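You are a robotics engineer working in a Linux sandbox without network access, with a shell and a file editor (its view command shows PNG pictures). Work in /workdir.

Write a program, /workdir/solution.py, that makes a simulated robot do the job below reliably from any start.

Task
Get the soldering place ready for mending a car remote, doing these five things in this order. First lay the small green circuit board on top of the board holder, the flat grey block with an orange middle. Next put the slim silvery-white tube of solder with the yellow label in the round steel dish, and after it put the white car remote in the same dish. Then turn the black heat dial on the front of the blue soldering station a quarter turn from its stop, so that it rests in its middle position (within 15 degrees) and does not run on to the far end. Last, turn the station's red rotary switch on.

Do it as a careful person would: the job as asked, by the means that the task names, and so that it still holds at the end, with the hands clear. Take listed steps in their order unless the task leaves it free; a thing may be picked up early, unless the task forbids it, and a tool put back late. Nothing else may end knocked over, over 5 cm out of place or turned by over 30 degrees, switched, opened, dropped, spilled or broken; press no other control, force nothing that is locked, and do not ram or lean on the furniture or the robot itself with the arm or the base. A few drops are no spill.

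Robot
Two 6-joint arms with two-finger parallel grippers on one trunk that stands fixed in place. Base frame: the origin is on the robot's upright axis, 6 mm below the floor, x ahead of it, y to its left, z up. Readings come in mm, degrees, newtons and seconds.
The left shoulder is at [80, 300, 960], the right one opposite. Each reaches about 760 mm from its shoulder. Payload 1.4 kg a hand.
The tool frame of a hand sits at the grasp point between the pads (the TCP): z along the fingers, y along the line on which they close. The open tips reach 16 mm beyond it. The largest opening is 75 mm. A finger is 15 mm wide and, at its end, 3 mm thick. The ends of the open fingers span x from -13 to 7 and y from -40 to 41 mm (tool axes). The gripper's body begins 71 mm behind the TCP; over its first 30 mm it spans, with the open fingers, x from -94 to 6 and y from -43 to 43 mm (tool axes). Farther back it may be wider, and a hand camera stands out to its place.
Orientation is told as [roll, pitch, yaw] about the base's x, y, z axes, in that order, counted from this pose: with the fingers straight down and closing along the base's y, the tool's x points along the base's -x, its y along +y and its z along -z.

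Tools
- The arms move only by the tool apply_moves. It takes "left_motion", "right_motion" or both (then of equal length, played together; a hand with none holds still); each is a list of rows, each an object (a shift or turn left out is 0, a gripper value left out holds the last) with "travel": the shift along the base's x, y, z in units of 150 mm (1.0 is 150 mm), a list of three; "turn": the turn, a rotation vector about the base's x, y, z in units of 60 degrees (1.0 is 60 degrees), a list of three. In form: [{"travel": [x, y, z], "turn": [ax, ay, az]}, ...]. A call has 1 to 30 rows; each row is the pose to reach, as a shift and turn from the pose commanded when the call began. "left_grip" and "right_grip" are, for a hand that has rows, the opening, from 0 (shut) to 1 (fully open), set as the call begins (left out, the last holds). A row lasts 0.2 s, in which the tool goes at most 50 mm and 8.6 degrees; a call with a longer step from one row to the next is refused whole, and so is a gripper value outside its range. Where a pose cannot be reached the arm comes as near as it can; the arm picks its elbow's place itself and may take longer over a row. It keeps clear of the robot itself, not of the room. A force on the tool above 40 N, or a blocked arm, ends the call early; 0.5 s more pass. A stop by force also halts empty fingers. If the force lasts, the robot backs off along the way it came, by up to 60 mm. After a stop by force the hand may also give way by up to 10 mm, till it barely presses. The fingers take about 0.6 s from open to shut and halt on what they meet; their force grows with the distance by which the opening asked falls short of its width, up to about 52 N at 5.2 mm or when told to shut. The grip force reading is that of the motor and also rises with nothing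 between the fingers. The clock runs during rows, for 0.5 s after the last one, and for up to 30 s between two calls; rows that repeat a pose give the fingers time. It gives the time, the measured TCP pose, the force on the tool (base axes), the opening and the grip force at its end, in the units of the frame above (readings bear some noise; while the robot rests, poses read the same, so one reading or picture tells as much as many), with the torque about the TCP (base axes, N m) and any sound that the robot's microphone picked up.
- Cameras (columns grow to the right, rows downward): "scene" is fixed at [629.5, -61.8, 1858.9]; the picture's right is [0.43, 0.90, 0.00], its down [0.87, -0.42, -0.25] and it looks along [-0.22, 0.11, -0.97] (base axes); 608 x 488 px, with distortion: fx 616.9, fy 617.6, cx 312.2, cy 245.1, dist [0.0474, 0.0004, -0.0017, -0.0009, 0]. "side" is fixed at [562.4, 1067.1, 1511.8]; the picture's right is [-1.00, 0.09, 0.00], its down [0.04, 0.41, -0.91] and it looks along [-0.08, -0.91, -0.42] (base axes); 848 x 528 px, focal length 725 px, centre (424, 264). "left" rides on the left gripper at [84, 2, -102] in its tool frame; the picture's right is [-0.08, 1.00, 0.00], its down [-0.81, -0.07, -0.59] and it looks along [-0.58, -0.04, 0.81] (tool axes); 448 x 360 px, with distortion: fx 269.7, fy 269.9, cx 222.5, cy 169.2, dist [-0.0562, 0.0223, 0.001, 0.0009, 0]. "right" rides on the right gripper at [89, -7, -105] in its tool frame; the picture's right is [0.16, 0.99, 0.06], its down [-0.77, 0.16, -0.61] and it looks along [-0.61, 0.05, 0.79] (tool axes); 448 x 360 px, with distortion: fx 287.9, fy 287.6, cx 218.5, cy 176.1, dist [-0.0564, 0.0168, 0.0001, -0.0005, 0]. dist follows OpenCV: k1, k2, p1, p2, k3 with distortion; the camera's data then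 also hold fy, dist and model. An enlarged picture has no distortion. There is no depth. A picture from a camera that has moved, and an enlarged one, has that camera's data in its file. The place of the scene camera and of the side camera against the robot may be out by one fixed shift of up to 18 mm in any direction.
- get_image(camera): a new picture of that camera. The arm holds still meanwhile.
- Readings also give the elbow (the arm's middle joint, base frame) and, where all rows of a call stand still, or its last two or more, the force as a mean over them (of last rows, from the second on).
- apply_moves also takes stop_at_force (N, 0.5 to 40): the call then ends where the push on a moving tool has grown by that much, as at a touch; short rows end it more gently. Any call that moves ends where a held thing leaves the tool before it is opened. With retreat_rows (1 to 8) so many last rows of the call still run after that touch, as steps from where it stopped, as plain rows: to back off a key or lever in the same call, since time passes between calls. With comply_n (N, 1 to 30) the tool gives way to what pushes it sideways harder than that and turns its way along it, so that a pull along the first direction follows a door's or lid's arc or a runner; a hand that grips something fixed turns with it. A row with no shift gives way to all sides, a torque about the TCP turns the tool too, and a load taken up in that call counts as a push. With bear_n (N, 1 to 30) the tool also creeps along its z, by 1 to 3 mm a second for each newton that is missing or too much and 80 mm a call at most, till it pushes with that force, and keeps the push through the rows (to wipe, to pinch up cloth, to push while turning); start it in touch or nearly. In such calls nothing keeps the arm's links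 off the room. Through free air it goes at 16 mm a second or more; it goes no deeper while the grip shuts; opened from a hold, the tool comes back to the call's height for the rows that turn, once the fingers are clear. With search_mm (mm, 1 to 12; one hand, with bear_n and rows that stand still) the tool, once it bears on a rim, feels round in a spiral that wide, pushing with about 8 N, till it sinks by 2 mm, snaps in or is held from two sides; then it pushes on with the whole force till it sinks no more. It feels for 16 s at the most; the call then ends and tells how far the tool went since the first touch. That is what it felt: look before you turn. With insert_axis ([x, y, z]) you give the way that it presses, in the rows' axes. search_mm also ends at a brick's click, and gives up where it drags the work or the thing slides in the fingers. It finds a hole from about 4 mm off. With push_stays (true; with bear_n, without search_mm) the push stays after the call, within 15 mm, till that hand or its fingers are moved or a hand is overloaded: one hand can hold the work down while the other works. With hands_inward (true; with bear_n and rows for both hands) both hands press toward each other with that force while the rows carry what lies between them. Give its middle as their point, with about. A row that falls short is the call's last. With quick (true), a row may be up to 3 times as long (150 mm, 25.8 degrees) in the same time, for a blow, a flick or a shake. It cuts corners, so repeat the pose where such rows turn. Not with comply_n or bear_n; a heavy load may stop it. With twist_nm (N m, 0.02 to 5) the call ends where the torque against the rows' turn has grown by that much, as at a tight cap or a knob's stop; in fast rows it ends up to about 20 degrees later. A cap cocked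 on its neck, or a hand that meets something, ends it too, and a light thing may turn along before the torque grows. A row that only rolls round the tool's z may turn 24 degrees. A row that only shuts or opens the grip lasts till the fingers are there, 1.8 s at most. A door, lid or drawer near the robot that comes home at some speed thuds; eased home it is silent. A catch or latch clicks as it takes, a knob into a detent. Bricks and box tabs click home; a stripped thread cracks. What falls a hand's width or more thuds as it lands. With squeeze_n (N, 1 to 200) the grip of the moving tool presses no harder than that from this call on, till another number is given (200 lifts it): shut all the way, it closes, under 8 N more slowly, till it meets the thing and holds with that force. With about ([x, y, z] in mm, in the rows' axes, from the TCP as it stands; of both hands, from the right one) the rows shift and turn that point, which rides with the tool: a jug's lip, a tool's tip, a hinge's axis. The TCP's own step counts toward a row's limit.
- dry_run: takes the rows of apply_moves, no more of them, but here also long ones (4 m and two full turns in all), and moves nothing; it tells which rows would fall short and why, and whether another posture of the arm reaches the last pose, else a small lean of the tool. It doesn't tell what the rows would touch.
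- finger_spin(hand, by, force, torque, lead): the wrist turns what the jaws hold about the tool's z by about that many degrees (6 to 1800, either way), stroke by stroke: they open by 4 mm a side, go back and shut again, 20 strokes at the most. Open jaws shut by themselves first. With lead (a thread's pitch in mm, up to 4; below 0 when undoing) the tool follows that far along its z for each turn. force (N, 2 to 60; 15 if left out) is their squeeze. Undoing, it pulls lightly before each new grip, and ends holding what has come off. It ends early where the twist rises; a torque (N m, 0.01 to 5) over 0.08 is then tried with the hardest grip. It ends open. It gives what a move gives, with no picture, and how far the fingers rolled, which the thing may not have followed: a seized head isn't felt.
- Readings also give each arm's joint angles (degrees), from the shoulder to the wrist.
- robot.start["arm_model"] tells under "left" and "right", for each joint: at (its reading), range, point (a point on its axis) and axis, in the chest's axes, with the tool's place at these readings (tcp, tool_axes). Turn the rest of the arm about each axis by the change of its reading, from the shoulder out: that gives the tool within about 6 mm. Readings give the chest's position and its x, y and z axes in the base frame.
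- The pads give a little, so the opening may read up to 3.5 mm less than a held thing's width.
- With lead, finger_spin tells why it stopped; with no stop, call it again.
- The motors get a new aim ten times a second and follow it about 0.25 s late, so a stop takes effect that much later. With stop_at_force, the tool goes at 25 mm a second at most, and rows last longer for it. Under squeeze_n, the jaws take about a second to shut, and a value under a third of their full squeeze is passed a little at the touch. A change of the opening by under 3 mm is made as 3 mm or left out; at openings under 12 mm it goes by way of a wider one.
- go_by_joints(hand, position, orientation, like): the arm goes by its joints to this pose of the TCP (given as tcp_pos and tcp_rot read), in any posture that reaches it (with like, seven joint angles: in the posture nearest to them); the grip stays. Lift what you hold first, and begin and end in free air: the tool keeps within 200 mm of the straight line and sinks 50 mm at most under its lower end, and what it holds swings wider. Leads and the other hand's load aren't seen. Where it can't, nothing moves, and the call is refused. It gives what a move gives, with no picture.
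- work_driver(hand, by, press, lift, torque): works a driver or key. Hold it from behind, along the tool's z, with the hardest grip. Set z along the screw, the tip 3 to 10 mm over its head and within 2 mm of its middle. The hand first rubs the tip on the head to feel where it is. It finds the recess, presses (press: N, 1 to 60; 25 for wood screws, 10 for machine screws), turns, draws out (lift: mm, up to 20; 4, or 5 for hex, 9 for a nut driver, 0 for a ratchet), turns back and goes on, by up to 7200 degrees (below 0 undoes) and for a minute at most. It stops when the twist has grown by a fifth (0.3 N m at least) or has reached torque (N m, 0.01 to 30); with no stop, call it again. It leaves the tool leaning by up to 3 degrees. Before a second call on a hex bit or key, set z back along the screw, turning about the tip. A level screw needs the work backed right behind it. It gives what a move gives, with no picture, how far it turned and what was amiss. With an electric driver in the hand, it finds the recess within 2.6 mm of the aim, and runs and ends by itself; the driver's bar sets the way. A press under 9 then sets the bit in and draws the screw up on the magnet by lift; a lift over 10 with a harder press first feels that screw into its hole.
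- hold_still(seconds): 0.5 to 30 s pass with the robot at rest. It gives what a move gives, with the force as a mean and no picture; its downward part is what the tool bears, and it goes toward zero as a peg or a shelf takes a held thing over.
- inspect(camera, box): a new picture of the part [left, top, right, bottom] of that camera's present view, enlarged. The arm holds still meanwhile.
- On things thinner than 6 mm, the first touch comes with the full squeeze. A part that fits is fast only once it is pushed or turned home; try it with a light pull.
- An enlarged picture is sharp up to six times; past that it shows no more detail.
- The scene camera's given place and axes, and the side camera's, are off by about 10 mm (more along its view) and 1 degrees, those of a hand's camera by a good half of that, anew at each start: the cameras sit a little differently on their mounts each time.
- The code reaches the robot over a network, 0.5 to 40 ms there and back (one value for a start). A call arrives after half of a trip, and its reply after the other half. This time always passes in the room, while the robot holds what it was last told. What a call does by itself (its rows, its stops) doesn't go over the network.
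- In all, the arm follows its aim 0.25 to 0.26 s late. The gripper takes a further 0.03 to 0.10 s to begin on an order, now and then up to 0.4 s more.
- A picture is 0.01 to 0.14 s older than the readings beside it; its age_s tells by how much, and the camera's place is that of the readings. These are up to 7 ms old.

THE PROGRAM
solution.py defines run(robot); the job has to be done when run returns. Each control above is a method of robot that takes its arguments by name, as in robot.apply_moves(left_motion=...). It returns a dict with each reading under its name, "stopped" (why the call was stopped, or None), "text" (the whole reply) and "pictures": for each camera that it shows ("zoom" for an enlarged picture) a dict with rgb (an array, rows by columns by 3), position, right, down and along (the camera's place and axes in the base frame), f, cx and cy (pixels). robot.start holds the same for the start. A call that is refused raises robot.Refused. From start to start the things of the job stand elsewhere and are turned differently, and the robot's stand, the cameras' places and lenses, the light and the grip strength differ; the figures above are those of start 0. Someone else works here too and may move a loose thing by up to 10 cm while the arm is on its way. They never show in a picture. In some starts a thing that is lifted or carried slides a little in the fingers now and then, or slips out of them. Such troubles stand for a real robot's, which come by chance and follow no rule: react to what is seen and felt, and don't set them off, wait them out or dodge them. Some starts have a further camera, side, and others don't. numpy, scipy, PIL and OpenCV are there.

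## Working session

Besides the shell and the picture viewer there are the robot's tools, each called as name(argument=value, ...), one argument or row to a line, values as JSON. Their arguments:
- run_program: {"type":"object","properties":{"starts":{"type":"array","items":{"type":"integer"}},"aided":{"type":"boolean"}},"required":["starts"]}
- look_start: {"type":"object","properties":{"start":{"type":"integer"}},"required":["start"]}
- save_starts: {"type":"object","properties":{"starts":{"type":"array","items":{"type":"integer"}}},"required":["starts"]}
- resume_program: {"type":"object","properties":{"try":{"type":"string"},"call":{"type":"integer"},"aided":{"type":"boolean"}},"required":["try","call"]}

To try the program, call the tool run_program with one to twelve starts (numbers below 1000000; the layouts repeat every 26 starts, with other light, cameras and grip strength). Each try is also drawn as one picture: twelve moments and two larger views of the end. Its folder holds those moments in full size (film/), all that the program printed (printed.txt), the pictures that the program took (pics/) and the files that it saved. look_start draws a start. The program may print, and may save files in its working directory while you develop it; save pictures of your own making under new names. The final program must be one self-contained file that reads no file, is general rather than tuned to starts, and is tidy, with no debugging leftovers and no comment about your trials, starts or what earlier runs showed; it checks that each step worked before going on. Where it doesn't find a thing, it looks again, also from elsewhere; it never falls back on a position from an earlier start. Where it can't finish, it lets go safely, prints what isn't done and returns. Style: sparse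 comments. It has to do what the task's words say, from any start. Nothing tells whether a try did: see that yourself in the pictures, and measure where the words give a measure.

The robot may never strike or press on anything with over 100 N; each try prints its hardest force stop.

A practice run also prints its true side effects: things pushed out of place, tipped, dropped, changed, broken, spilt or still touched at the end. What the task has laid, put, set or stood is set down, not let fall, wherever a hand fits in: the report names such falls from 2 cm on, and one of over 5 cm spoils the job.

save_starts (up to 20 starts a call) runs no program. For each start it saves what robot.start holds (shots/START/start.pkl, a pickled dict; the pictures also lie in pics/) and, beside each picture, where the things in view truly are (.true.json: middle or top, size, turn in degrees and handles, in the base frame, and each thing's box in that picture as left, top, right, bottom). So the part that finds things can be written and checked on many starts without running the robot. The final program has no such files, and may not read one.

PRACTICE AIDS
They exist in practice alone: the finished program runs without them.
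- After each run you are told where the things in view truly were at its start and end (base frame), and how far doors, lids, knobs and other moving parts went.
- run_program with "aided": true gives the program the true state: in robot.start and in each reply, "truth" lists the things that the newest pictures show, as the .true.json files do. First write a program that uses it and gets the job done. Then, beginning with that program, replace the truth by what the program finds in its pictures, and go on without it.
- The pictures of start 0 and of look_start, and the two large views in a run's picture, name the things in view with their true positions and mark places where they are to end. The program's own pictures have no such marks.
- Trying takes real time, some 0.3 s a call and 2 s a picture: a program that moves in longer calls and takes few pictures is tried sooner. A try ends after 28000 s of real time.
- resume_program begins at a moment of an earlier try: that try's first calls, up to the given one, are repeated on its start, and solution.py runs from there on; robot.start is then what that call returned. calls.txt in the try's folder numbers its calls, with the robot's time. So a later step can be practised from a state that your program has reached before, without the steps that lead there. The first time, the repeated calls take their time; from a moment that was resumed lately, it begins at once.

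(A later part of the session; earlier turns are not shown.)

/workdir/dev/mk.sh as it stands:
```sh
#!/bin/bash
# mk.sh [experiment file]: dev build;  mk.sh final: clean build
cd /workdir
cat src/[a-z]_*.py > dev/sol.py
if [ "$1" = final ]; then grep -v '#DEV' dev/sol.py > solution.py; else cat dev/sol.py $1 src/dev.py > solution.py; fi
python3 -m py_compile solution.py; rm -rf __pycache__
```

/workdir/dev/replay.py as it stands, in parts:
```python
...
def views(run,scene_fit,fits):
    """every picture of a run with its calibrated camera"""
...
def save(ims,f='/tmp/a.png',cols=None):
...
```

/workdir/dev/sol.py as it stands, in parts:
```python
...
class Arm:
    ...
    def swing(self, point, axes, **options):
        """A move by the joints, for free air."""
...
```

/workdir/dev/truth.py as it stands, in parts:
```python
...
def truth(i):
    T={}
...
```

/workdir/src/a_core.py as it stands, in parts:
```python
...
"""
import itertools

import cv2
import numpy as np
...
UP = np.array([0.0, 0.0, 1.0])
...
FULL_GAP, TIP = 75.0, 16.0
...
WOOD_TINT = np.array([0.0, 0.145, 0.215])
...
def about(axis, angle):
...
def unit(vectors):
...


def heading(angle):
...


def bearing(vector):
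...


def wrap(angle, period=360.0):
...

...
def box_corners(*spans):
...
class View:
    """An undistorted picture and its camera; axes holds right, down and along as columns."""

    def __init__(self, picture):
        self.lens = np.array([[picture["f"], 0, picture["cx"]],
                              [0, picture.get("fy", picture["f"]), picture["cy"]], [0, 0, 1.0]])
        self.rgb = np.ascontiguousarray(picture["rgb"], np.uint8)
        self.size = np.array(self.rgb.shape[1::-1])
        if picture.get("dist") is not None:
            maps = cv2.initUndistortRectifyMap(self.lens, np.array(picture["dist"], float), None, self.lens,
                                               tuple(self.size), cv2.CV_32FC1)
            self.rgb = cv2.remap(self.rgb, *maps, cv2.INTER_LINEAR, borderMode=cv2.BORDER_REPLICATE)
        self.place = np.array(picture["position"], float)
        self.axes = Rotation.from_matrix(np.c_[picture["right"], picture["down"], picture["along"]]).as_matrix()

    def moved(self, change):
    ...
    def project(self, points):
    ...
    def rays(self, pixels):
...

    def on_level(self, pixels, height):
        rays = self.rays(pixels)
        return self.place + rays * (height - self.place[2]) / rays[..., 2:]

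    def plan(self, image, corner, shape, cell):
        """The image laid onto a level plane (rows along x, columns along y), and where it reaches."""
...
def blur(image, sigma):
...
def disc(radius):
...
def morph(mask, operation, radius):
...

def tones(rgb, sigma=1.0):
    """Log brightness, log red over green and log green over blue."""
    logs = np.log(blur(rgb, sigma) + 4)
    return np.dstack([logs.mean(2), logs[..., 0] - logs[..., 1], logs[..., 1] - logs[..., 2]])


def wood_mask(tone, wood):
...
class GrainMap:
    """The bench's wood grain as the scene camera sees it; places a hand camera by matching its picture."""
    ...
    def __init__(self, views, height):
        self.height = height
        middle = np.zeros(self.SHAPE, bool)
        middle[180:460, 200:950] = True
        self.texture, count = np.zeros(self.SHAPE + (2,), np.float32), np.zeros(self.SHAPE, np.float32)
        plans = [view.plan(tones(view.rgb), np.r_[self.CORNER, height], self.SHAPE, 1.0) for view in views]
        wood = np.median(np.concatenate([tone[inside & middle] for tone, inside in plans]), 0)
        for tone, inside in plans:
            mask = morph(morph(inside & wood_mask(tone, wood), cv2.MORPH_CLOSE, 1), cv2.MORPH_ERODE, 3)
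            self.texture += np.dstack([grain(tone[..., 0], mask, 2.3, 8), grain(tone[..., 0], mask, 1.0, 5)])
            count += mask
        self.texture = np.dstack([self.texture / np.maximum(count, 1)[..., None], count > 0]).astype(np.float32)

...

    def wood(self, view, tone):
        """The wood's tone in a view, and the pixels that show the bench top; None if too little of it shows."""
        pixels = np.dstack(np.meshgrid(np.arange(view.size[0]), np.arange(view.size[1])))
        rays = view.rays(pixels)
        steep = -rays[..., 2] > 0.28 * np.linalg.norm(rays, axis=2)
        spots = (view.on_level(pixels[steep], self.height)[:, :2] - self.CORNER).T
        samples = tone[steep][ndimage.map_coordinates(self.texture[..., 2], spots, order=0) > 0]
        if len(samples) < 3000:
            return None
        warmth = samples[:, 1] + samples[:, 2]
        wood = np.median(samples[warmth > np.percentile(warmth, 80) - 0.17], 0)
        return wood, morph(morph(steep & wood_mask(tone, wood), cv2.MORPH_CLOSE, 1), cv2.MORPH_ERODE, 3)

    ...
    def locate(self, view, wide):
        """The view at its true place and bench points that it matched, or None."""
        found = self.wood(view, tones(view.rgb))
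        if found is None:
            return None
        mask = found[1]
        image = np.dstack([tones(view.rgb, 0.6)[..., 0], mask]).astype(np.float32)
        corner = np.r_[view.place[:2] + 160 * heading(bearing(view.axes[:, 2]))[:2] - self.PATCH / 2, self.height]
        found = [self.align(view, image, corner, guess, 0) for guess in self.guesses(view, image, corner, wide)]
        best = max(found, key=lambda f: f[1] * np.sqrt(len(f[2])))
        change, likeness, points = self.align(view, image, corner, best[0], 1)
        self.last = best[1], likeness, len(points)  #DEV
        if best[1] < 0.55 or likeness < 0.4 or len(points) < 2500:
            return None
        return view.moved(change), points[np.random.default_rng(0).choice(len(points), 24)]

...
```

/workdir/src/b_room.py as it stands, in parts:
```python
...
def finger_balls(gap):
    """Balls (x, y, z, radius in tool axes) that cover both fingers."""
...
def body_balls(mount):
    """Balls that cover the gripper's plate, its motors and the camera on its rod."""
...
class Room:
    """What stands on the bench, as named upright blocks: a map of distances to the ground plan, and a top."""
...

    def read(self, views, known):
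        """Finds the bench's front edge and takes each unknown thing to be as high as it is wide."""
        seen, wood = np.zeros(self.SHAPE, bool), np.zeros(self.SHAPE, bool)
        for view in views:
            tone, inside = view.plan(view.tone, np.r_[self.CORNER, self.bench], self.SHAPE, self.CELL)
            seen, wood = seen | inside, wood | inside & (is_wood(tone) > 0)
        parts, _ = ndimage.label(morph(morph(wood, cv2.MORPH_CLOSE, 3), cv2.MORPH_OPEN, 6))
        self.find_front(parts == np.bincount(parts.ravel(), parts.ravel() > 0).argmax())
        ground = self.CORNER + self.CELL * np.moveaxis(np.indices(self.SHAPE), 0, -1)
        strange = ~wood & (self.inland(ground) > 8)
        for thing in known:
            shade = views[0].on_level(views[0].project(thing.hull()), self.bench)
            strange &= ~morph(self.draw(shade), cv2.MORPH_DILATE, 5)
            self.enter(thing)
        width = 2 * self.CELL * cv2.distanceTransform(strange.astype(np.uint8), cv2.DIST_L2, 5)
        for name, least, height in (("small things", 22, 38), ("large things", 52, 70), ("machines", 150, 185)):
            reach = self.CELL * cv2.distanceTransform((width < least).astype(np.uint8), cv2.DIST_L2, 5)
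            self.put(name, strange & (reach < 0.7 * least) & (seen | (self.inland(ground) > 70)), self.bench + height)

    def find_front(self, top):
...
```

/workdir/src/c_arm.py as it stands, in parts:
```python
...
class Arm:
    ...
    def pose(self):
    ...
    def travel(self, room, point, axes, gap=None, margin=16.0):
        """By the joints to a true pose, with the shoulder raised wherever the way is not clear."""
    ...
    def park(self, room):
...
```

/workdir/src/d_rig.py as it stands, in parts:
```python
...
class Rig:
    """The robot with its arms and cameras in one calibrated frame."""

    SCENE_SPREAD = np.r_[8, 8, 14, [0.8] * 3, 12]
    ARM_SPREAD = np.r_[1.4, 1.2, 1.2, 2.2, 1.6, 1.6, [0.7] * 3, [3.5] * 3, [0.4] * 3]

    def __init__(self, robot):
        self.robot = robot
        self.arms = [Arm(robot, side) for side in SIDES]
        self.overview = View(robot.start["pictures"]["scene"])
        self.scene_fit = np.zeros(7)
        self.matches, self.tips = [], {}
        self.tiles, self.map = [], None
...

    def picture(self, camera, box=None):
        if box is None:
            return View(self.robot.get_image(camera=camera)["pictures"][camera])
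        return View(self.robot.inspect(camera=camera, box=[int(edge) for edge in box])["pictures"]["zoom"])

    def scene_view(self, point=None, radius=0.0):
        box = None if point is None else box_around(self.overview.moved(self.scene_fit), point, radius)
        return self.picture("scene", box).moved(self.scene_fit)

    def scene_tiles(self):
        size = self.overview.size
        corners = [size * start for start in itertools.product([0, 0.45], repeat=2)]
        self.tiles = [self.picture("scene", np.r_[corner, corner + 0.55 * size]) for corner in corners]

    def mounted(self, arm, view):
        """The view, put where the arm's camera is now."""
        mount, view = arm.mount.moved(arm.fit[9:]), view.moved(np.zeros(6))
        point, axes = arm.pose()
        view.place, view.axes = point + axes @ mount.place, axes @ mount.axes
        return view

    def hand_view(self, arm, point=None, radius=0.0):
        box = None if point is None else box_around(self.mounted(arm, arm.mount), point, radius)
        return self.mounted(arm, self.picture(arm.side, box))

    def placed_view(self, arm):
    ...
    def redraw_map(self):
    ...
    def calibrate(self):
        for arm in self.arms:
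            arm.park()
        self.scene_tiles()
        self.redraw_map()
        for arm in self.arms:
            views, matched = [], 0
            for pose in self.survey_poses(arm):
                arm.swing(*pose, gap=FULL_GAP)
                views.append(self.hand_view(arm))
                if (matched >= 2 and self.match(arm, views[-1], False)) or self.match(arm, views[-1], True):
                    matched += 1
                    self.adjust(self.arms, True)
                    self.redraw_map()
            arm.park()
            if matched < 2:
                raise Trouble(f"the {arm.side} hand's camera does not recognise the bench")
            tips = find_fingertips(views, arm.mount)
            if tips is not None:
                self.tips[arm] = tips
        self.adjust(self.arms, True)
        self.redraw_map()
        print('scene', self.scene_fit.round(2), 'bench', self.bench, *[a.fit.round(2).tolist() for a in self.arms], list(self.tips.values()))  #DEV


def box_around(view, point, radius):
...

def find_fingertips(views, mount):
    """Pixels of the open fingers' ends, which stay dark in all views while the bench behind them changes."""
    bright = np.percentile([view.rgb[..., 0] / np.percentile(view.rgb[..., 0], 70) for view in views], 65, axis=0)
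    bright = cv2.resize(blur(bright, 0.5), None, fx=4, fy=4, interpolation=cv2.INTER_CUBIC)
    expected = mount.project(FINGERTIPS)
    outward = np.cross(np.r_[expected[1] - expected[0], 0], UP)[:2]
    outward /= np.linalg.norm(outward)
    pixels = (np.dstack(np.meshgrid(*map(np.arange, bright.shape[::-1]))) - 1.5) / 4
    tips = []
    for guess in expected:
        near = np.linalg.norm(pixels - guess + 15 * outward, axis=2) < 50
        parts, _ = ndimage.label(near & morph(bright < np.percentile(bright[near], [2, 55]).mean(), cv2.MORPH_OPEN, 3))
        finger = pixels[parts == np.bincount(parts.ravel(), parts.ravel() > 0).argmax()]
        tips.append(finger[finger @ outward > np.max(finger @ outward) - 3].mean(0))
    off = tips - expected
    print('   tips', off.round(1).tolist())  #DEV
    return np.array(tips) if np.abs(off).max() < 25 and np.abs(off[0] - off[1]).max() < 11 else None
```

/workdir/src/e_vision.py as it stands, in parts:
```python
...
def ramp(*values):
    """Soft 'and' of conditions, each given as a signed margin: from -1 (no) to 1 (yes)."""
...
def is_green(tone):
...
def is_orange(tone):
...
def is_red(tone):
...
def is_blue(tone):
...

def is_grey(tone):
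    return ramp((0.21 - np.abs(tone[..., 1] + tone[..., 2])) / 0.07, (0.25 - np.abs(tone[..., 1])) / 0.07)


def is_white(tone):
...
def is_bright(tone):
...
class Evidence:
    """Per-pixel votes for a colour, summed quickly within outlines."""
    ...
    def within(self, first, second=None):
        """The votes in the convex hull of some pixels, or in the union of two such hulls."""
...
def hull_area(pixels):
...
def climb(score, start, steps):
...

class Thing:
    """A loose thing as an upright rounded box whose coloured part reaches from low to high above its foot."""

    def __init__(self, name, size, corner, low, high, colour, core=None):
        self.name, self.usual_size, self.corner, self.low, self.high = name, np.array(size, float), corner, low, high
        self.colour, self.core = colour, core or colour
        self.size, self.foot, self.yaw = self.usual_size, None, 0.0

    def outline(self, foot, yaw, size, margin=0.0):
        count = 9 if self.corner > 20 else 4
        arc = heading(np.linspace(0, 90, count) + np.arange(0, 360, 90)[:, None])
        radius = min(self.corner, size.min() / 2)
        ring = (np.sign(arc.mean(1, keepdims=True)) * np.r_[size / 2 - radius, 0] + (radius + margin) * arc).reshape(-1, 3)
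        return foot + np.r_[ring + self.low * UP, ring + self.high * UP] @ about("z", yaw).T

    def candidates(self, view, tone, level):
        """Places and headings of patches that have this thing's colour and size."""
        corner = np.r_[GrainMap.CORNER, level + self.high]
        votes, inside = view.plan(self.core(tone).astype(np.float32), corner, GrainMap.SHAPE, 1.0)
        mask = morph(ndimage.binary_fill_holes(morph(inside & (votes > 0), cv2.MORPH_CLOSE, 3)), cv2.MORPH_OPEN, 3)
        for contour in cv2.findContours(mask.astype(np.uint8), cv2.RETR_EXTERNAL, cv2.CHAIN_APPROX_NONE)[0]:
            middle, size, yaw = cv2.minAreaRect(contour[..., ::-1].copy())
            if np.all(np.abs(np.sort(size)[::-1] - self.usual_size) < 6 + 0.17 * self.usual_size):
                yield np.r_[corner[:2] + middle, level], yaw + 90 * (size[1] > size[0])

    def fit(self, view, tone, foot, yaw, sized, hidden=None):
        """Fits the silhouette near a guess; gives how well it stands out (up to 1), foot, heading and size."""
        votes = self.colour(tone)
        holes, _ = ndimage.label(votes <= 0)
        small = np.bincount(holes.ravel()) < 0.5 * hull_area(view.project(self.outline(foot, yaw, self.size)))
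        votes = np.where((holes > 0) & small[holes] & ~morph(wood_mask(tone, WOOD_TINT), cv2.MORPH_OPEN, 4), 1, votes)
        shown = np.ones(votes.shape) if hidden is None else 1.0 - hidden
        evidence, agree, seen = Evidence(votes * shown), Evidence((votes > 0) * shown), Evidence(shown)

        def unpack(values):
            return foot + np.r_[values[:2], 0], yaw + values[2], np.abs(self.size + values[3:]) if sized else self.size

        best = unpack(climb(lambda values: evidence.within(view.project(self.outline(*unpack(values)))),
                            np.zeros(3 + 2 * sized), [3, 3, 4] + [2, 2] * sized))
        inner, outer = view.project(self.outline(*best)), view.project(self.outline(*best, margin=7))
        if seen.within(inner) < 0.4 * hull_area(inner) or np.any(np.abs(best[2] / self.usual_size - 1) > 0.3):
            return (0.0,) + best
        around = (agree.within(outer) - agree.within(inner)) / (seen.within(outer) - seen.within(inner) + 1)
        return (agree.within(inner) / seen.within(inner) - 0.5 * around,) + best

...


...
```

```bash
cd /workdir && python3 - <<'E'
s=open('src/a_core.py').read()
a=s.index('    def wood(self, view, tone):');b=s.index('        image = np.dstack([tones(view.rgb, 0.6)')
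s=s[:a]+'''    def wood_in(self, view, tone):
        """The wood's tone in a hand camera's view."""
        pixels = view.pixels()[view.steep()]
        spots = (view.on_level(pixels, self.height)[:, :2] - self.CORNER).T
        samples = tone[view.steep()][ndimage.map_coordinates(self.texture[..., 2], spots, order=0) > 0]
        if len(samples) < 3000:
            return self.wood
        warmth = samples[:, 1] + samples[:, 2]
        return np.median(samples[warmth > np.percentile(warmth, 80) - 0.17], 0)

    def balance(self, view):
        """Gives the view its wood mask, and tones without colour cast and told against the wood nearby."""
        tone = tones(view.rgb)
        wood = self.wood if view.enlarged else self.wood_in(view, tone)
        view.wood = morph(wood_mask(tone, wood), cv2.MORPH_CLOSE, 1)
        mask = morph(view.wood, cv2.MORPH_ERODE, 3)
        tone = tone - wood
        tone[..., 0] -= blur(tone[..., 0] * mask, 25) / (blur(mask, 25) + 0.01)
        view.tone = tone + WOOD_TINT * np.clip((wood[1] + wood[2]) / WOOD_TINT.sum(), 1, 2) ** 0.5
        return view

    def locate(self, view, wide):
        """The view at its true place and bench points that it matched, or None."""
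        mask = morph(view.wood & view.steep() & ~view.hidden, cv2.MORPH_ERODE, 3)
'''+s[b:]
s=s.replace("""        wood = np.median(np.concatenate([tone[inside & middle]""","""        self.wood = np.median(np.concatenate([tone[inside & middle]""").replace("inside & wood_mask(tone, wood), cv2.MORPH_CLOSE","inside & wood_mask(tone, self.wood), cv2.MORPH_CLOSE")
s=s.replace("    def __init__(self, picture):\n","    def __init__(self, picture, enlarged=False):\n").replace('''        self.place = np.array(picture["position"], float)
''','''        self.enlarged, self.hidden = enlarged, np.zeros(self.rgb.shape[:2], bool)
        self.tone = self.wood = None
        self.place = np.array(picture["position"], float)
''').replace('''    def on_level(self''','''    def pixels(self):
        return np.dstack(np.meshgrid(*map(np.arange, self.size)))

    def steep(self):
        return unit(self.rays(self.pixels()))[..., 2] < -0.28

    def on_level(self''')
open('src/a_core.py','w').write(s)

s=open('src/b_room.py').read()
a=s.index('    def read(self, views');b=s.index('        ground =')
s=s[:a]+'''    def read(self, view, known):
        """Finds the bench's front edge and takes each unknown thing to be about as high as it is wide."""
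        wood, seen = view.plan(view.wood.astype(np.float32), np.r_[self.CORNER, self.bench], self.SHAPE, self.CELL)
        wood = seen & (wood > 0.5)
        self.find_front(largest(morph(morph(wood, cv2.MORPH_CLOSE, 3), cv2.MORPH_OPEN, 6)))
'''+s[b:]
s=s.replace("views[0].on_level(views[0]","view.on_level(view")
open('src/b_room.py','w').write(s)
s=open('src/a_core.py').read()
s=s.replace('def tones(rgb','''def largest(mask):
    parts, _ = ndimage.label(mask)
    return parts == np.bincount(parts.ravel(), mask.ravel()).argmax()


def tones(rgb''')
open('src/a_core.py','w').write(s)

s=open('src/d_rig.py').read()
s=s.replace('''        parts, _ = ndimage.label(near & morph(bright < np.percentile(bright[near], [2, 55]).mean(), cv2.MORPH_OPEN, 3))
        finger = pixels[parts == np.bincount(parts.ravel(), parts.ravel() > 0).argmax()]
''','''        finger = pixels[largest(near & morph(bright < np.percentile(bright[near], [2, 55]).mean(), cv2.MORPH_OPEN, 3))]
''').replace("np.abs(off).max() < 25 and np.abs(off[0] - off[1]).max() < 11","np.abs(off).max() < 32 and abs((off[0] - off[1]) @ outward) < 5")
s=s.replace("np.r_[8, 8, 14, [0.8] * 3, 12]","np.r_[9, 9, 22, [0.8] * 3, 9]").replace("[3.5] * 3, [0.4] * 3]","5, 3.5, 6, [0.4] * 3]")
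a=s.index('    def picture(');b=s.index('    def mounted(')
s=s[:a]+'''    def picture(self, camera, box=None):
        if box is None:
            return View(self.robot.get_image(camera=camera)["pictures"][camera])
        return View(self.robot.inspect(camera=camera, box=[int(edge) for edge in box])["pictures"]["zoom"], True)

    def scene_view(self, point=None, radius=0.0):
        scene = self.overview.moved(self.scene_fit)
        box = np.r_[0, 0, scene.size] if point is None else box_around(scene, point, radius)
        return self.map.balance(self.picture("scene", box).moved(self.scene_fit))

    def scene_tiles(self):
        size = self.overview.size
        corners = [size * start for start in itertools.product([0, 0.45], repeat=2)]
        return [self.picture("scene", np.r_[corner, corner + 0.55 * size]) for corner in corners]

'''+s[b:]
a=s.index('        return self.mounted(arm, self.picture(arm.side, box))')
s=s.replace('''        return self.mounted(arm, self.picture(arm.side, box))
''','''        view = self.mounted(arm, self.picture(arm.side, box))
        view.hidden = finger_mask(view, arm, 2.0 if arm in self.tips else 7.0)
        return self.map.balance(view)
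''')
s=s.replace('''        for arm in self.arms:
            arm.park()
        self.scene_tiles()
        self.redraw_map()
''','''        room = Room(self.bench)
        for arm in self.arms:
            arm.park(room)
        self.tiles = self.scene_tiles()
        self.redraw_map()
        room.read(self.scene_view(), [])
''').replace("arm.swing(*pose, gap=FULL_GAP)","arm.travel(room, *pose, gap=FULL_GAP, margin=40)").replace("            arm.park()\n","            arm.park(room)\n")
s=s.replace('def find_fingertips','''def finger_mask(view, arm, margin):
    """The pixels that the fingers and their plate hide in their own camera."""
    point, axes = arm.pose()
    fingers, body = finger_balls(arm.gap), body_balls(arm.mount)
    levels = np.unique(fingers[:, 2])
    groups = [fingers[np.isin(fingers[:, 2], pair) & (side * fingers[:, 1] > 0)]
              for pair in zip(levels, levels[1:]) for side in (-1, 1)] + [body[body[:, 2] > -80]]
    ring = heading(np.arange(0.0, 360, 45)) @ view.axes.T
    mask = np.zeros(view.rgb.shape[:2], np.uint8)
    for balls in groups:
        rim = point + balls[:, None, :3] @ axes.T + (balls[:, None, 3:] + margin) * ring
        cv2.fillConvexPoly(mask, cv2.convexHull(np.round(view.project(rim.reshape(-1, 3))).astype(np.int32)), 1)
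    return mask > 0


def find_fingertips''')
s=s.replace(", list(self.tips.values()))",")").replace("a.fit.round(2)","a.fit.round(1)")
open('src/d_rig.py','w').write(s)

s=open('src/e_vision.py').read()
s=s.replace('def is_grey(tone)','''def is_yellow(tone):
    return ramp((tone[..., 2] - tone[..., 1] - 0.22) / 0.07, (tone[..., 0] + 0.25) / 0.15, (0.2 - np.abs(tone[..., 1])) / 0.07)


def is_grey(tone)''')
a=s.index('class Thing:')
s=s[:a]+'''class Thing:
    """A loose thing as an upright rounded box whose coloured part reaches from low to high above its foot."""

    name, usual_size, corner, low, high, height = "", (0, 0), 0, 0, 0, 0
    hollow = False

    def __init__(self):
        self.size, self.foot, self.yaw = np.array(self.usual_size, float), None, 0.0

    def colour(self, tone):
        return is_white(tone)

    def core(self, tone):
        return self.colour(tone)

    def outline(self, foot, yaw, size, margin=0.0, heights=None):
        arc = heading(np.linspace(0, 90, 9 if self.corner > 20 else 4) + np.arange(0, 360, 90)[:, None])
        radius = min(self.corner, size.min() / 2)
        ring = (np.sign(arc.mean(1, keepdims=True)) * np.r_[size / 2 - radius, 0] + (radius + margin) * arc).reshape(-1, 3)
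        return foot + np.concatenate([ring + z * UP for z in heights or (self.low, self.high)]) @ about("z", yaw).T

    def hull(self):
        return self.outline(self.foot, self.yaw, self.size, heights=(0, self.height))

    def candidates(self, view, level):
        """Places and headings of patches that have this thing's colour and size."""
        corner = np.r_[GrainMap.CORNER, level + self.high]
        votes, inside = view.plan(np.where(view.hidden, -1, self.core(view.tone)).astype(np.float32), corner, GrainMap.SHAPE, 1.0)
        mask = morph(ndimage.binary_fill_holes(morph(inside & (votes > 0), cv2.MORPH_CLOSE, 3)), cv2.MORPH_OPEN, 3)
        for contour in cv2.findContours(mask.astype(np.uint8), cv2.RETR_EXTERNAL, cv2.CHAIN_APPROX_NONE)[0]:
            middle, size, yaw = cv2.minAreaRect(contour[..., ::-1].copy())
            if np.all(np.abs(np.sort(size)[::-1] - self.usual_size) < 7 + 0.17 * np.array(self.usual_size)):
                yield np.r_[corner[:2] + middle, level], yaw + 90 * (size[1] > size[0])

    def fit(self, view, foot, yaw, sized=False):
        """Fits the silhouette near a guess; gives how well it stands out (up to 1), foot, heading and size."""
        votes, shown = self.colour(view.tone), 1.0 - view.hidden
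        holes, _ = ndimage.label((votes <= 0) & ~view.hidden)
        small = np.bincount(holes.ravel()) < 0.5 * hull_area(view.project(self.outline(foot, yaw, self.size)))
        votes = np.where((holes > 0) & small[holes] & ~morph(view.wood, cv2.MORPH_OPEN, 4), 1, votes)
        evidence, agree, seen = Evidence(votes * shown), Evidence((votes > 0) * shown), Evidence(shown)
        alike = Evidence(((votes > 0) | (is_blue(view.tone) > 0)) * shown)

        def unpack(values):
            return foot + np.r_[values[:2], 0], yaw + values[2], self.resized(values[3:]) if sized else self.size

        best = unpack(climb(lambda values: evidence.within(view.project(self.outline(*unpack(values)))),
                            np.zeros(3 + 2 * sized), [3, 3, 4] + [2, 2] * sized))
        inner, outer = view.project(self.outline(*best)), view.project(self.outline(*best, margin=7))
        if seen.within(inner) < 0.3 * hull_area(inner) + 1 or np.any(np.abs(best[2] / self.usual_size - 1) > 0.3):
            return Fit(0.0, *best)
        around = (alike.within(outer) - alike.within(inner)) / (seen.within(outer) - seen.within(inner) + 1)
        return Fit(agree.within(inner) / seen.within(inner) - 0.5 * around, *best)

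    def search(self, view, level):
        return [self.fit(view, *candidate) for candidate in self.candidates(view, level)]

    def adopt(self, *fits):
        """Takes the best of some fits as where the thing is; False if none is good."""
        best = max(fits, key=lambda fit: fit.quality, default=None)
        print('   fit', self.name, *[np.round(v, 2) for v in best or ()], best and self.foot is not None and (best.foot - self.foot).round(1))  #DEV
        if best is None or best.quality < 0.68:
            return False
        self.foot, self.yaw, self.size = best.foot, self.yaw + wrap(best.yaw - self.yaw, 180), best.size
        return True


class Board(Thing):
    name, usual_size, corner, low, high, height = "circuit board", (44, 26), 5, 0, 1.8, 3
    banks, tip_height = [0], 0.0

    def colour(self, tone):
        return is_green(tone)


class Holder(Thing):
    """Found by its orange tray."""

    name, usual_size, corner, low, high, height = "board holder", (56, 39), 1, 18.5, 22, 24

    def colour(self, tone):
        return is_orange(tone)

    def hull(self):
        return self.outline(self.foot, self.yaw, self.size * [1.82, 2.12], heights=(0, self.height))


class Tube(Thing):
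    """Its heading points to the end from which the solder wire sticks out."""

    name, usual_size, corner, low, high, height = "solder tube", (80, 16), 3, 1, 15, 16
    banks, tip_height, wire = [-21, -14, -7, 0, 7, 14, 21], 2.0, 35.0

    def colour(self, tone):
        return np.maximum(is_white(tone), is_yellow(tone))

    def core(self, tone):
        return np.maximum(is_bright(tone), is_yellow(tone))

    def hull(self):
        return np.r_[super().hull(), [self.foot + (self.size[0] / 2 + self.wire) * heading(self.yaw)]]

    def face_wire(self, view):
        logs = np.log(blur(view.rgb, 0.6) + 4)
        along, across = np.meshgrid(np.arange(6, self.wire - 5), np.arange(-5, 5.1, 0.25), indexing="ij")
        strip = np.dstack([along + self.size[0] / 2, across, 0 * along + self.height / 2])
        ridges = []
        for yaw in (self.yaw, self.yaw + 180):
            pixels = view.project(self.foot + strip @ about("z", yaw).T).astype(np.float32)
            profile = np.median(cv2.remap(logs, pixels, None, cv2.INTER_LINEAR), 0)
            ridge = profile[6:-6] - (profile[:-12] + profile[12:]) / 2
            ridges.append(np.max(np.abs(ridge.mean(1)) + 2 * (ridge[:, 2] - ridge[:, 0])
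                                 - np.abs(profile[:-12] - profile[12:]).max(1)))
        self.yaw += 180 * (ridges[1] > ridges[0])
        print('   wire', np.round(ridges, 2), round(wrap(self.yaw)))  #DEV


class Remote(Thing):
    name, usual_size, corner, low, high, height = "car remote", (65, 34), 12, 2, 12, 14
    banks, tip_height = [-8, 0, 8], 1.5

    def core(self, tone):
        return is_bright(tone)


class Dish(Thing):
    name, usual_size, corner, low, high, height = "steel dish", (150, 150), 90, 43, 43, 48
    hollow, floor = True, 3.0

    def colour(self, tone):
        return is_grey(tone)

    def resized(self, change):
        return self.size + change[0]

    def candidates(self, view, level):
        corner, shape = np.r_[GrainMap.CORNER, level + self.high], tuple(n // 3 for n in GrainMap.SHAPE)
        steel = np.where(view.hidden, 0.5, (is_grey(view.tone) > 0) * np.clip(2 * view.tone[..., 0] + 2, 0, 1))
        steel, inside = view.plan(blur(steel, 1.5), corner, shape, 3.0)
        radius = 3 * np.hypot(*np.mgrid[-32:33, -32:33]) - self.size[0] / 2
        middle, ring = radius < -4, (radius > 5) & (radius < 20)
        score = cv2.filter2D(np.where(inside, steel, 0.5), -1, middle / middle.sum() - ring / ring.sum())
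        if score.max() > 0.4:
            yield np.r_[corner[:2] + 3 * np.array(np.unravel_index(score.argmax(), shape)), level], 0.0


class Knob:
    """A disc with a fin and a white mark. Axes: x into the panel, y to the left, z up; angles run clockwise."""

    DISC, FRONT = 9.0, 24.0

    def __init__(self, name, aside, radius, fin, mark):
        self.name, self.middle, self.angle = name, np.array([0.0, aside, 0.0]), 0.0
        self.thickness, self.length = fin
        ring = about("x", np.arange(0.0, 360, 15))[..., 2]
        self.disc = np.concatenate([(radius - cut) * ring - [out, 0, 0] for out, cut in ((0, 0), (self.DISC - 1, 0), (self.DISC, 1))])
        self.fin = np.concatenate([box_corners([-out], *np.outer(np.array(fin) / 2 - cut, [-1, 1]))
                                   for out, cut in ((self.DISC, 0.3), (self.FRONT - 1.3, 0.3), (self.FRONT, 1.3))])
        self.mark = box_corners([-self.FRONT - 0.3], [-1, 1], mark)

    def votes(self, view, body, marks, origin, yaw, angle):
        """Votes for the knob's body and for its mark, in pixels."""
        disc_, fin, mark = (view.project(origin + (self.middle + part @ about("x", angle).T) @ about("z", yaw).T)
                            for part in (self.disc, self.fin, self.mark))
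        return body.within(disc_, fin) + 5 * marks.within(mark)


class Station:
    """The soldering station; its origin lies where the dial's axis meets the front panel."""

    name, hollow, KNOB_HEIGHT = "soldering station", False, 30.0
    BODY = np.r_[box_corners([0, 120], [-80, 22], [-24, 74]), box_corners([6, 114], [-86, 28], [-24, 74]),
                 box_corners([6, 114], [-80, 22], [80])]
    DISPLAY = box_corners([0], [-68.5, 11.5], [32, 62])

    def __init__(self):
        self.dial = Knob("heat dial", 0.0, 11.7, (7.3, 22.0), (2, 10))
        self.switch = Knob("red switch", -58.0, 15.3, (8.0, 30.0), (3, 13))
        self.knobs = [self.dial, self.switch]
        self.origin, self.yaw = None, 0.0

    def point(self, local):
        return self.origin + np.asarray(local, float) @ about("z", self.yaw).T

    def hull(self):
        return self.point(box_corners([-Knob.FRONT, 120], [-87, 29], [-self.KNOB_HEIGHT, 80]))

    def spot(self, view, level):
        """Places the station roughly by a red patch beside a blue one; False if there is none."""
        corner = np.r_[GrainMap.CORNER, level + self.KNOB_HEIGHT]
        colours = np.dstack([is_red(view.tone), is_blue(view.tone)]).astype(np.float32)
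        votes, inside = view.plan(colours, corner, GrainMap.SHAPE, 1.0)
        score = blur(inside & (votes[..., 0] > 0), 10) * np.minimum(blur(inside & (votes[..., 1] > 0), 30), 0.05) / 0.05
        if score.max() < 0.25:
            return False
        self.origin = corner + np.r_[np.unravel_index(score.argmax(), score.shape), 0] + [10, 0, 0] - self.switch.middle
        return True

    def evidence(self, view):
        tone, shown = view.tone, 1.0 - view.hidden
        light, blue = np.log(blur(view.rgb[..., 1], 0.7) + 4), is_blue(tone)
        light -= np.median(light[blue >= min(blue.max(), 0.5)])
        pale = ramp((light - 0.3) / 0.15, (0.08 - tone[..., 1]) / 0.06, -blue)
        black = ramp(-blue, (0.22 - tone[..., 1] - tone[..., 2]) / 0.08, (-0.05 - light) / 0.2)
        scale = view.lens[0, 0] / np.linalg.norm(self.origin - view.place)
        marks = ramp((cv2.morphologyEx(light, cv2.MORPH_TOPHAT, disc(2.2 * scale)) - 0.5) / 0.2)
        votes = {self.dial: 0.35 * black, self.switch: is_red(tone), "marks": marks,
                 "display": np.where(blue > 0, -blue, np.maximum(pale, 0)), "body": np.maximum(blue, 0) - view.wood}
        return {part: Evidence(vote * shown) for part, vote in votes.items()}

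    def score(self, view, evidence, origin, yaw, angles):
        total = sum(knob.votes(view, evidence[knob], evidence["marks"], origin, yaw, angle)
                    for knob, angle in zip(self.knobs, angles))
        if (origin - view.place) @ heading(yaw) > 0:
            total += 0.5 * evidence["display"].within(view.project(origin + self.DISPLAY @ about("z", yaw).T))
        return total

    def place(self, view):
        """A first fit of the whole body, with the knobs taken to be at their usual height."""
        evidence, switch = self.evidence(view), self.point(self.switch.middle)

        def unpack(values):
            return switch + np.r_[values[:2], 0] - about("z", values[2]) @ self.switch.middle, values[2]

        def score(values):
            origin, yaw = unpack(values)
            body = evidence["body"].within(view.project(origin + self.BODY @ about("z", yaw).T))
            return self.score(view, evidence, origin, yaw, [knob.angle for knob in self.knobs]) + 0.3 * body

        start = max(box_corners([-6, 0, 6], [-6, 0, 6], range(-40, 41, 5)), key=score)
        self.origin, self.yaw = unpack(climb(score, start, [2, 2, 2]))

    def refine(self, view, reach=6.0):
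        """Fits place and knob angles to a near view of the panel; False if the panel does not show in it."""
        evidence = self.evidence(view)

        def score(values):
            return self.score(view, evidence, self.origin + values[:3], self.yaw + values[3], values[4:])

        steps = np.linspace(-reach, reach, 5)
        best = max(box_corners(steps, steps, [-4, 0, 4], [0], *[[knob.angle] for knob in self.knobs]), key=score)
        for _ in range(2):
            best[:4] = climb(lambda values: score(np.r_[values, best[4:]]), best[:4], [1.5] * 4)
            for k, knob in enumerate(self.knobs):
                best[4 + k] = max(np.arange(-6.0, 190, 4), key=lambda angle: knob.votes(
                    view, evidence[knob], evidence["marks"], self.origin + best[:3], self.yaw + best[3], angle))
            best = climb(score, best, [0.7] * 4 + [4, 4])
        print('   station moved by', best.round(1))  #DEV
        self.origin, self.yaw = self.origin + best[:3], self.yaw + best[3]
        return best[4:]


'''
s=s.replace('''    def outline(self, foot''','''    def resized(self, change):
        return np.abs(self.size + change)

    def outline(self, foot''').replace('class Thing:','''Fit = namedtuple("Fit", "quality foot yaw size")


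class Thing:''')
open('src/e_vision.py','w').write(s)
s=open('src/a_core.py').read()
s=s.replace("import itertools\n","import itertools\nfrom collections import namedtuple\n")
open('src/a_core.py','w').write(s)
E
echo 'def run(r): pass' > /tmp/r.py; dev/mk.sh /tmp/r.py; cd dev; cat > v7.py <<'E'
from replay import *
import json,sys
from truth import truth
N=['remote circuit board','board holder','solder dispenser','car remote','steel parts dish'];ims=[]
for i in map(int,sys.argv[2:]):
    s=pickle.load(open(f'../shots/{i}/start.pkl','rb'));v=View(s['pictures']['scene'],True);T=truth(i);z=T['board holder']['foot_top_z'][0]
    mp=GrainMap([v],z);mp.balance(v);o=f'{i} ';E=[];K=[]
    for th,n in zip([Board(),Holder(),Tube(),Remote(),Dish()],N):
        fits=th.search(v,z)
        fits.sort(key=lambda f:-f[0]);c=np.array(T[n]['centre'])-(17.5*heading(T[n]['yaw']) if 'disp' in n else 0)
        if not fits: o+='| NONE ';continue
        f=fits[0];e=(f[1]-c)[:2];E.append(e);th.foot,th.yaw=f.foot,f.yaw;K.append(th)
        o+=f"| {f[0]:.2f}{'*' if len(fits)>1 and fits[1][0]>.6 else ''} {np.linalg.norm(e-E[0]):.0f} {'' if 'dish' in n else int(wrap(f[2]-T[n]['yaw'],180))} "
    st=Station()
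    if st.spot(v,z):
        st.place(v);K.append(st);d=T['soldering heat dial'];o+=f"| {((st.origin-d['pivot'])[:2]-np.median(E,0)).round()} {st.yaw-bearing(d['axis']):.0f}"
    print(o)
    r=Room(z);r.read(v,K);im,_=v.plan(v.rgb,np.r_[r.CORNER,z],r.SHAPE,2.)
    for n,(d,t) in r.blocks.items(): im[np.abs(d)<3.5]={'small things':(0,255,0),'large things':(255,255,0),'machines':(255,0,0)}.get(n,(0,255,255))
    ims.append(cv2.resize(im[70:,60:-60],None,fx=.6,fy=.6,interpolation=cv2.INTER_AREA))
save(ims[:12],sys.argv[1],4)
E
python3 v7.py /tmp/a.png $(seq 0 17) > /tmp/o1 & python3 v7.py /tmp/b.png $(seq 18 35) > /tmp/o2; wait; cat /tmp/o1 /tmp/o2
```

```text
0 | 0.92 0 1 | 0.95 1 0 | 0.97 1 0 | 0.93 5 0 | 0.65 5  | [5. 3.] 1
1 | 0.85 0 0 | 0.95 1 0 | 0.97* 2 0 | 0.86 2 0 | 0.95 4  | [-2.  2.] 1
2 | 0.80 0 -1 | 0.93 2 -1 | 0.92 4 0 | 0.91 5 0 | 0.75 6  | [7. 0.] 1
3 | 0.89 0 -1 | 0.95 2 0 | 0.91 1 0 | 0.91 1 0 | 0.89 4  | [1. 2.] -0
4 | 0.88 0 0 | 0.91 9 0 | 0.73 3 -1 | 0.77 6 -5 | 0.74 11  | [12. -3.] -1
5 | 0.85 0 0 | 0.92 1 0 | 0.95 1 0 | 0.88* 2 0 | 0.86 1  | [3. 3.] 1
6 | 0.87 0 -1 | 0.92 3 0 | 0.96 1 -1 | 0.88 3 0 | 0.76 2  | [5. 0.] 0
7 | 0.93 0 -1 | 0.95 2 0 | 0.95 3 0 | 0.90 4 1 | 0.85 7  | [5. 2.] 0
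8 | 0.95 0 0 | 0.83 6 1 | 0.88 6 0 | 0.80 7 1 | 0.74 12  | [8. 6.] 2
9 | 0.97 0 0 | 0.95 6 0 | 0.96 3 0 | 0.77 6 -2 | 0.79 9  | [8. 4.] -1
10 | 0.88 0 0 | 0.87 4 0 | 0.63 4 0 | 0.95 3 0 | 0.85 7  | [2. 4.] 1
11 | 0.86 0 0 | 0.89 6 0 | 0.96 4 1 | 0.91 6 0 | 0.98 7  | [-8.  3.] 1
12 | 0.82 0 2 | 0.91 2 -1 | 0.75 2 0 | 0.84 5 0 | 0.92 4  | [ 4. -2.] -0
13 | 0.92 0 -1 | 0.96 3 -1 | 0.93 2 0 | NONE | 0.88 7  | [4. 2.] 1
14 | 0.88 0 -1 | 0.89 1 0 | 0.91 2 0 | 0.89* 4 0 | 0.89 4  | [3. 2.] 0
15 | 0.92 0 0 | 0.91 1 0 | 0.95 1 0 | 0.83 1 0 | 0.91 0  | [3. 1.] -0
16 | 0.87 0 1 | 0.91 1 0 | 0.82 1 0 | 0.79 3 0 | 0.96 3  | [1. 0.] 0
17 | 0.86 0 0 | 0.95 3 0 | 0.88 1 0 | 0.85 2 0 | 0.83 1  | [0. 1.] 0
18 | 0.78 0 2 | 0.97 4 0 | 0.63 1 0 | 0.97 2 0 | 0.87 3  | [3. 5.] 1
19 | 0.78 0 1 | 0.84 1 -1 | 0.95 1 0 | 0.93 3 0 | 0.82 5  | [5. 1.] -1
20 | 0.94 0 0 | 0.84 6 1 | 0.94 4 0 | 0.87* 5 1 | 0.77 10  | [12.  5.] -0
21 | 0.85 0 -2 | 0.79 2 -3 | 0.62 0 0 | 0.96 0 0 | 0.95 1  | [-1. -1.] 0
22 | 0.86* 0 0 | 0.88 3 0 | 0.95 2 0 | 0.85 6 0 | 0.86 6  | [ 3. -0.] -0
23 | 0.90 0 0 | 0.94 6 -1 | 0.90* 7 0 | 0.87 13 0 | 0.83 15  | [13. -3.] -1
24 | 0.93 0 -2 | 0.91 1 0 | 0.86 0 0 | 0.91* 1 -1 | 0.87 3  | [ 3. -1.] -1
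25 | 0.85 0 0 | 0.90 2 0 | 0.94 2 0 | 0.91 2 0 | 0.88 4  | [2. 2.] 1
26 | 0.91 0 1 | 0.94 1 0 | 0.83 1 0 | 0.92 4 0 | 0.91 6  | [ 4. -0.] -1
27 | 0.95 0 -1 | 0.94 3 0 | 0.96 8 0 | NONE | 0.84 14  | [10.  6.] 2
28 | 0.89 0 0 | 0.88 6 0 | 0.78 3 0 | 0.93 5 0 | 0.88 6  | [7. 1.] 1
29 | 0.92 0 0 | 0.93 11 1 | 0.86 6 1 | 0.85 4 1 | 0.72 14  | [8. 8.] -0
30 | 0.78 0 1 | 0.92 4 0 | 0.95 2 0 | 0.82 4 0 | 0.76 6  | [ 7. -0.] 0
31 | 0.82 0 1 | 0.91 3 1 | 0.56 325 -77 | 0.97 3 1 | 0.96 4  | [1. 5.] 2
32 | 0.84 0 -1 | 0.67 4 4 | 0.94 1 0 | 0.90 2 0 | 0.81 4  | [6. 2.] -1
33 | 0.76 0 0 | 0.93 3 1 | 0.85 5 0 | 0.90 8 1 | 0.77 16  | [9. 2.] -1
34 | 0.84 0 0 | 0.82 3 1 | 0.69 3 0 | 0.87 5 1 | 0.79 9  | [6. 8.] 2
35 | 0.91 0 0 | 0.94 3 0 | 0.88* 1 0 | 0.79 3 0 | 0.80 4  | [ 3. -0.] 0
```

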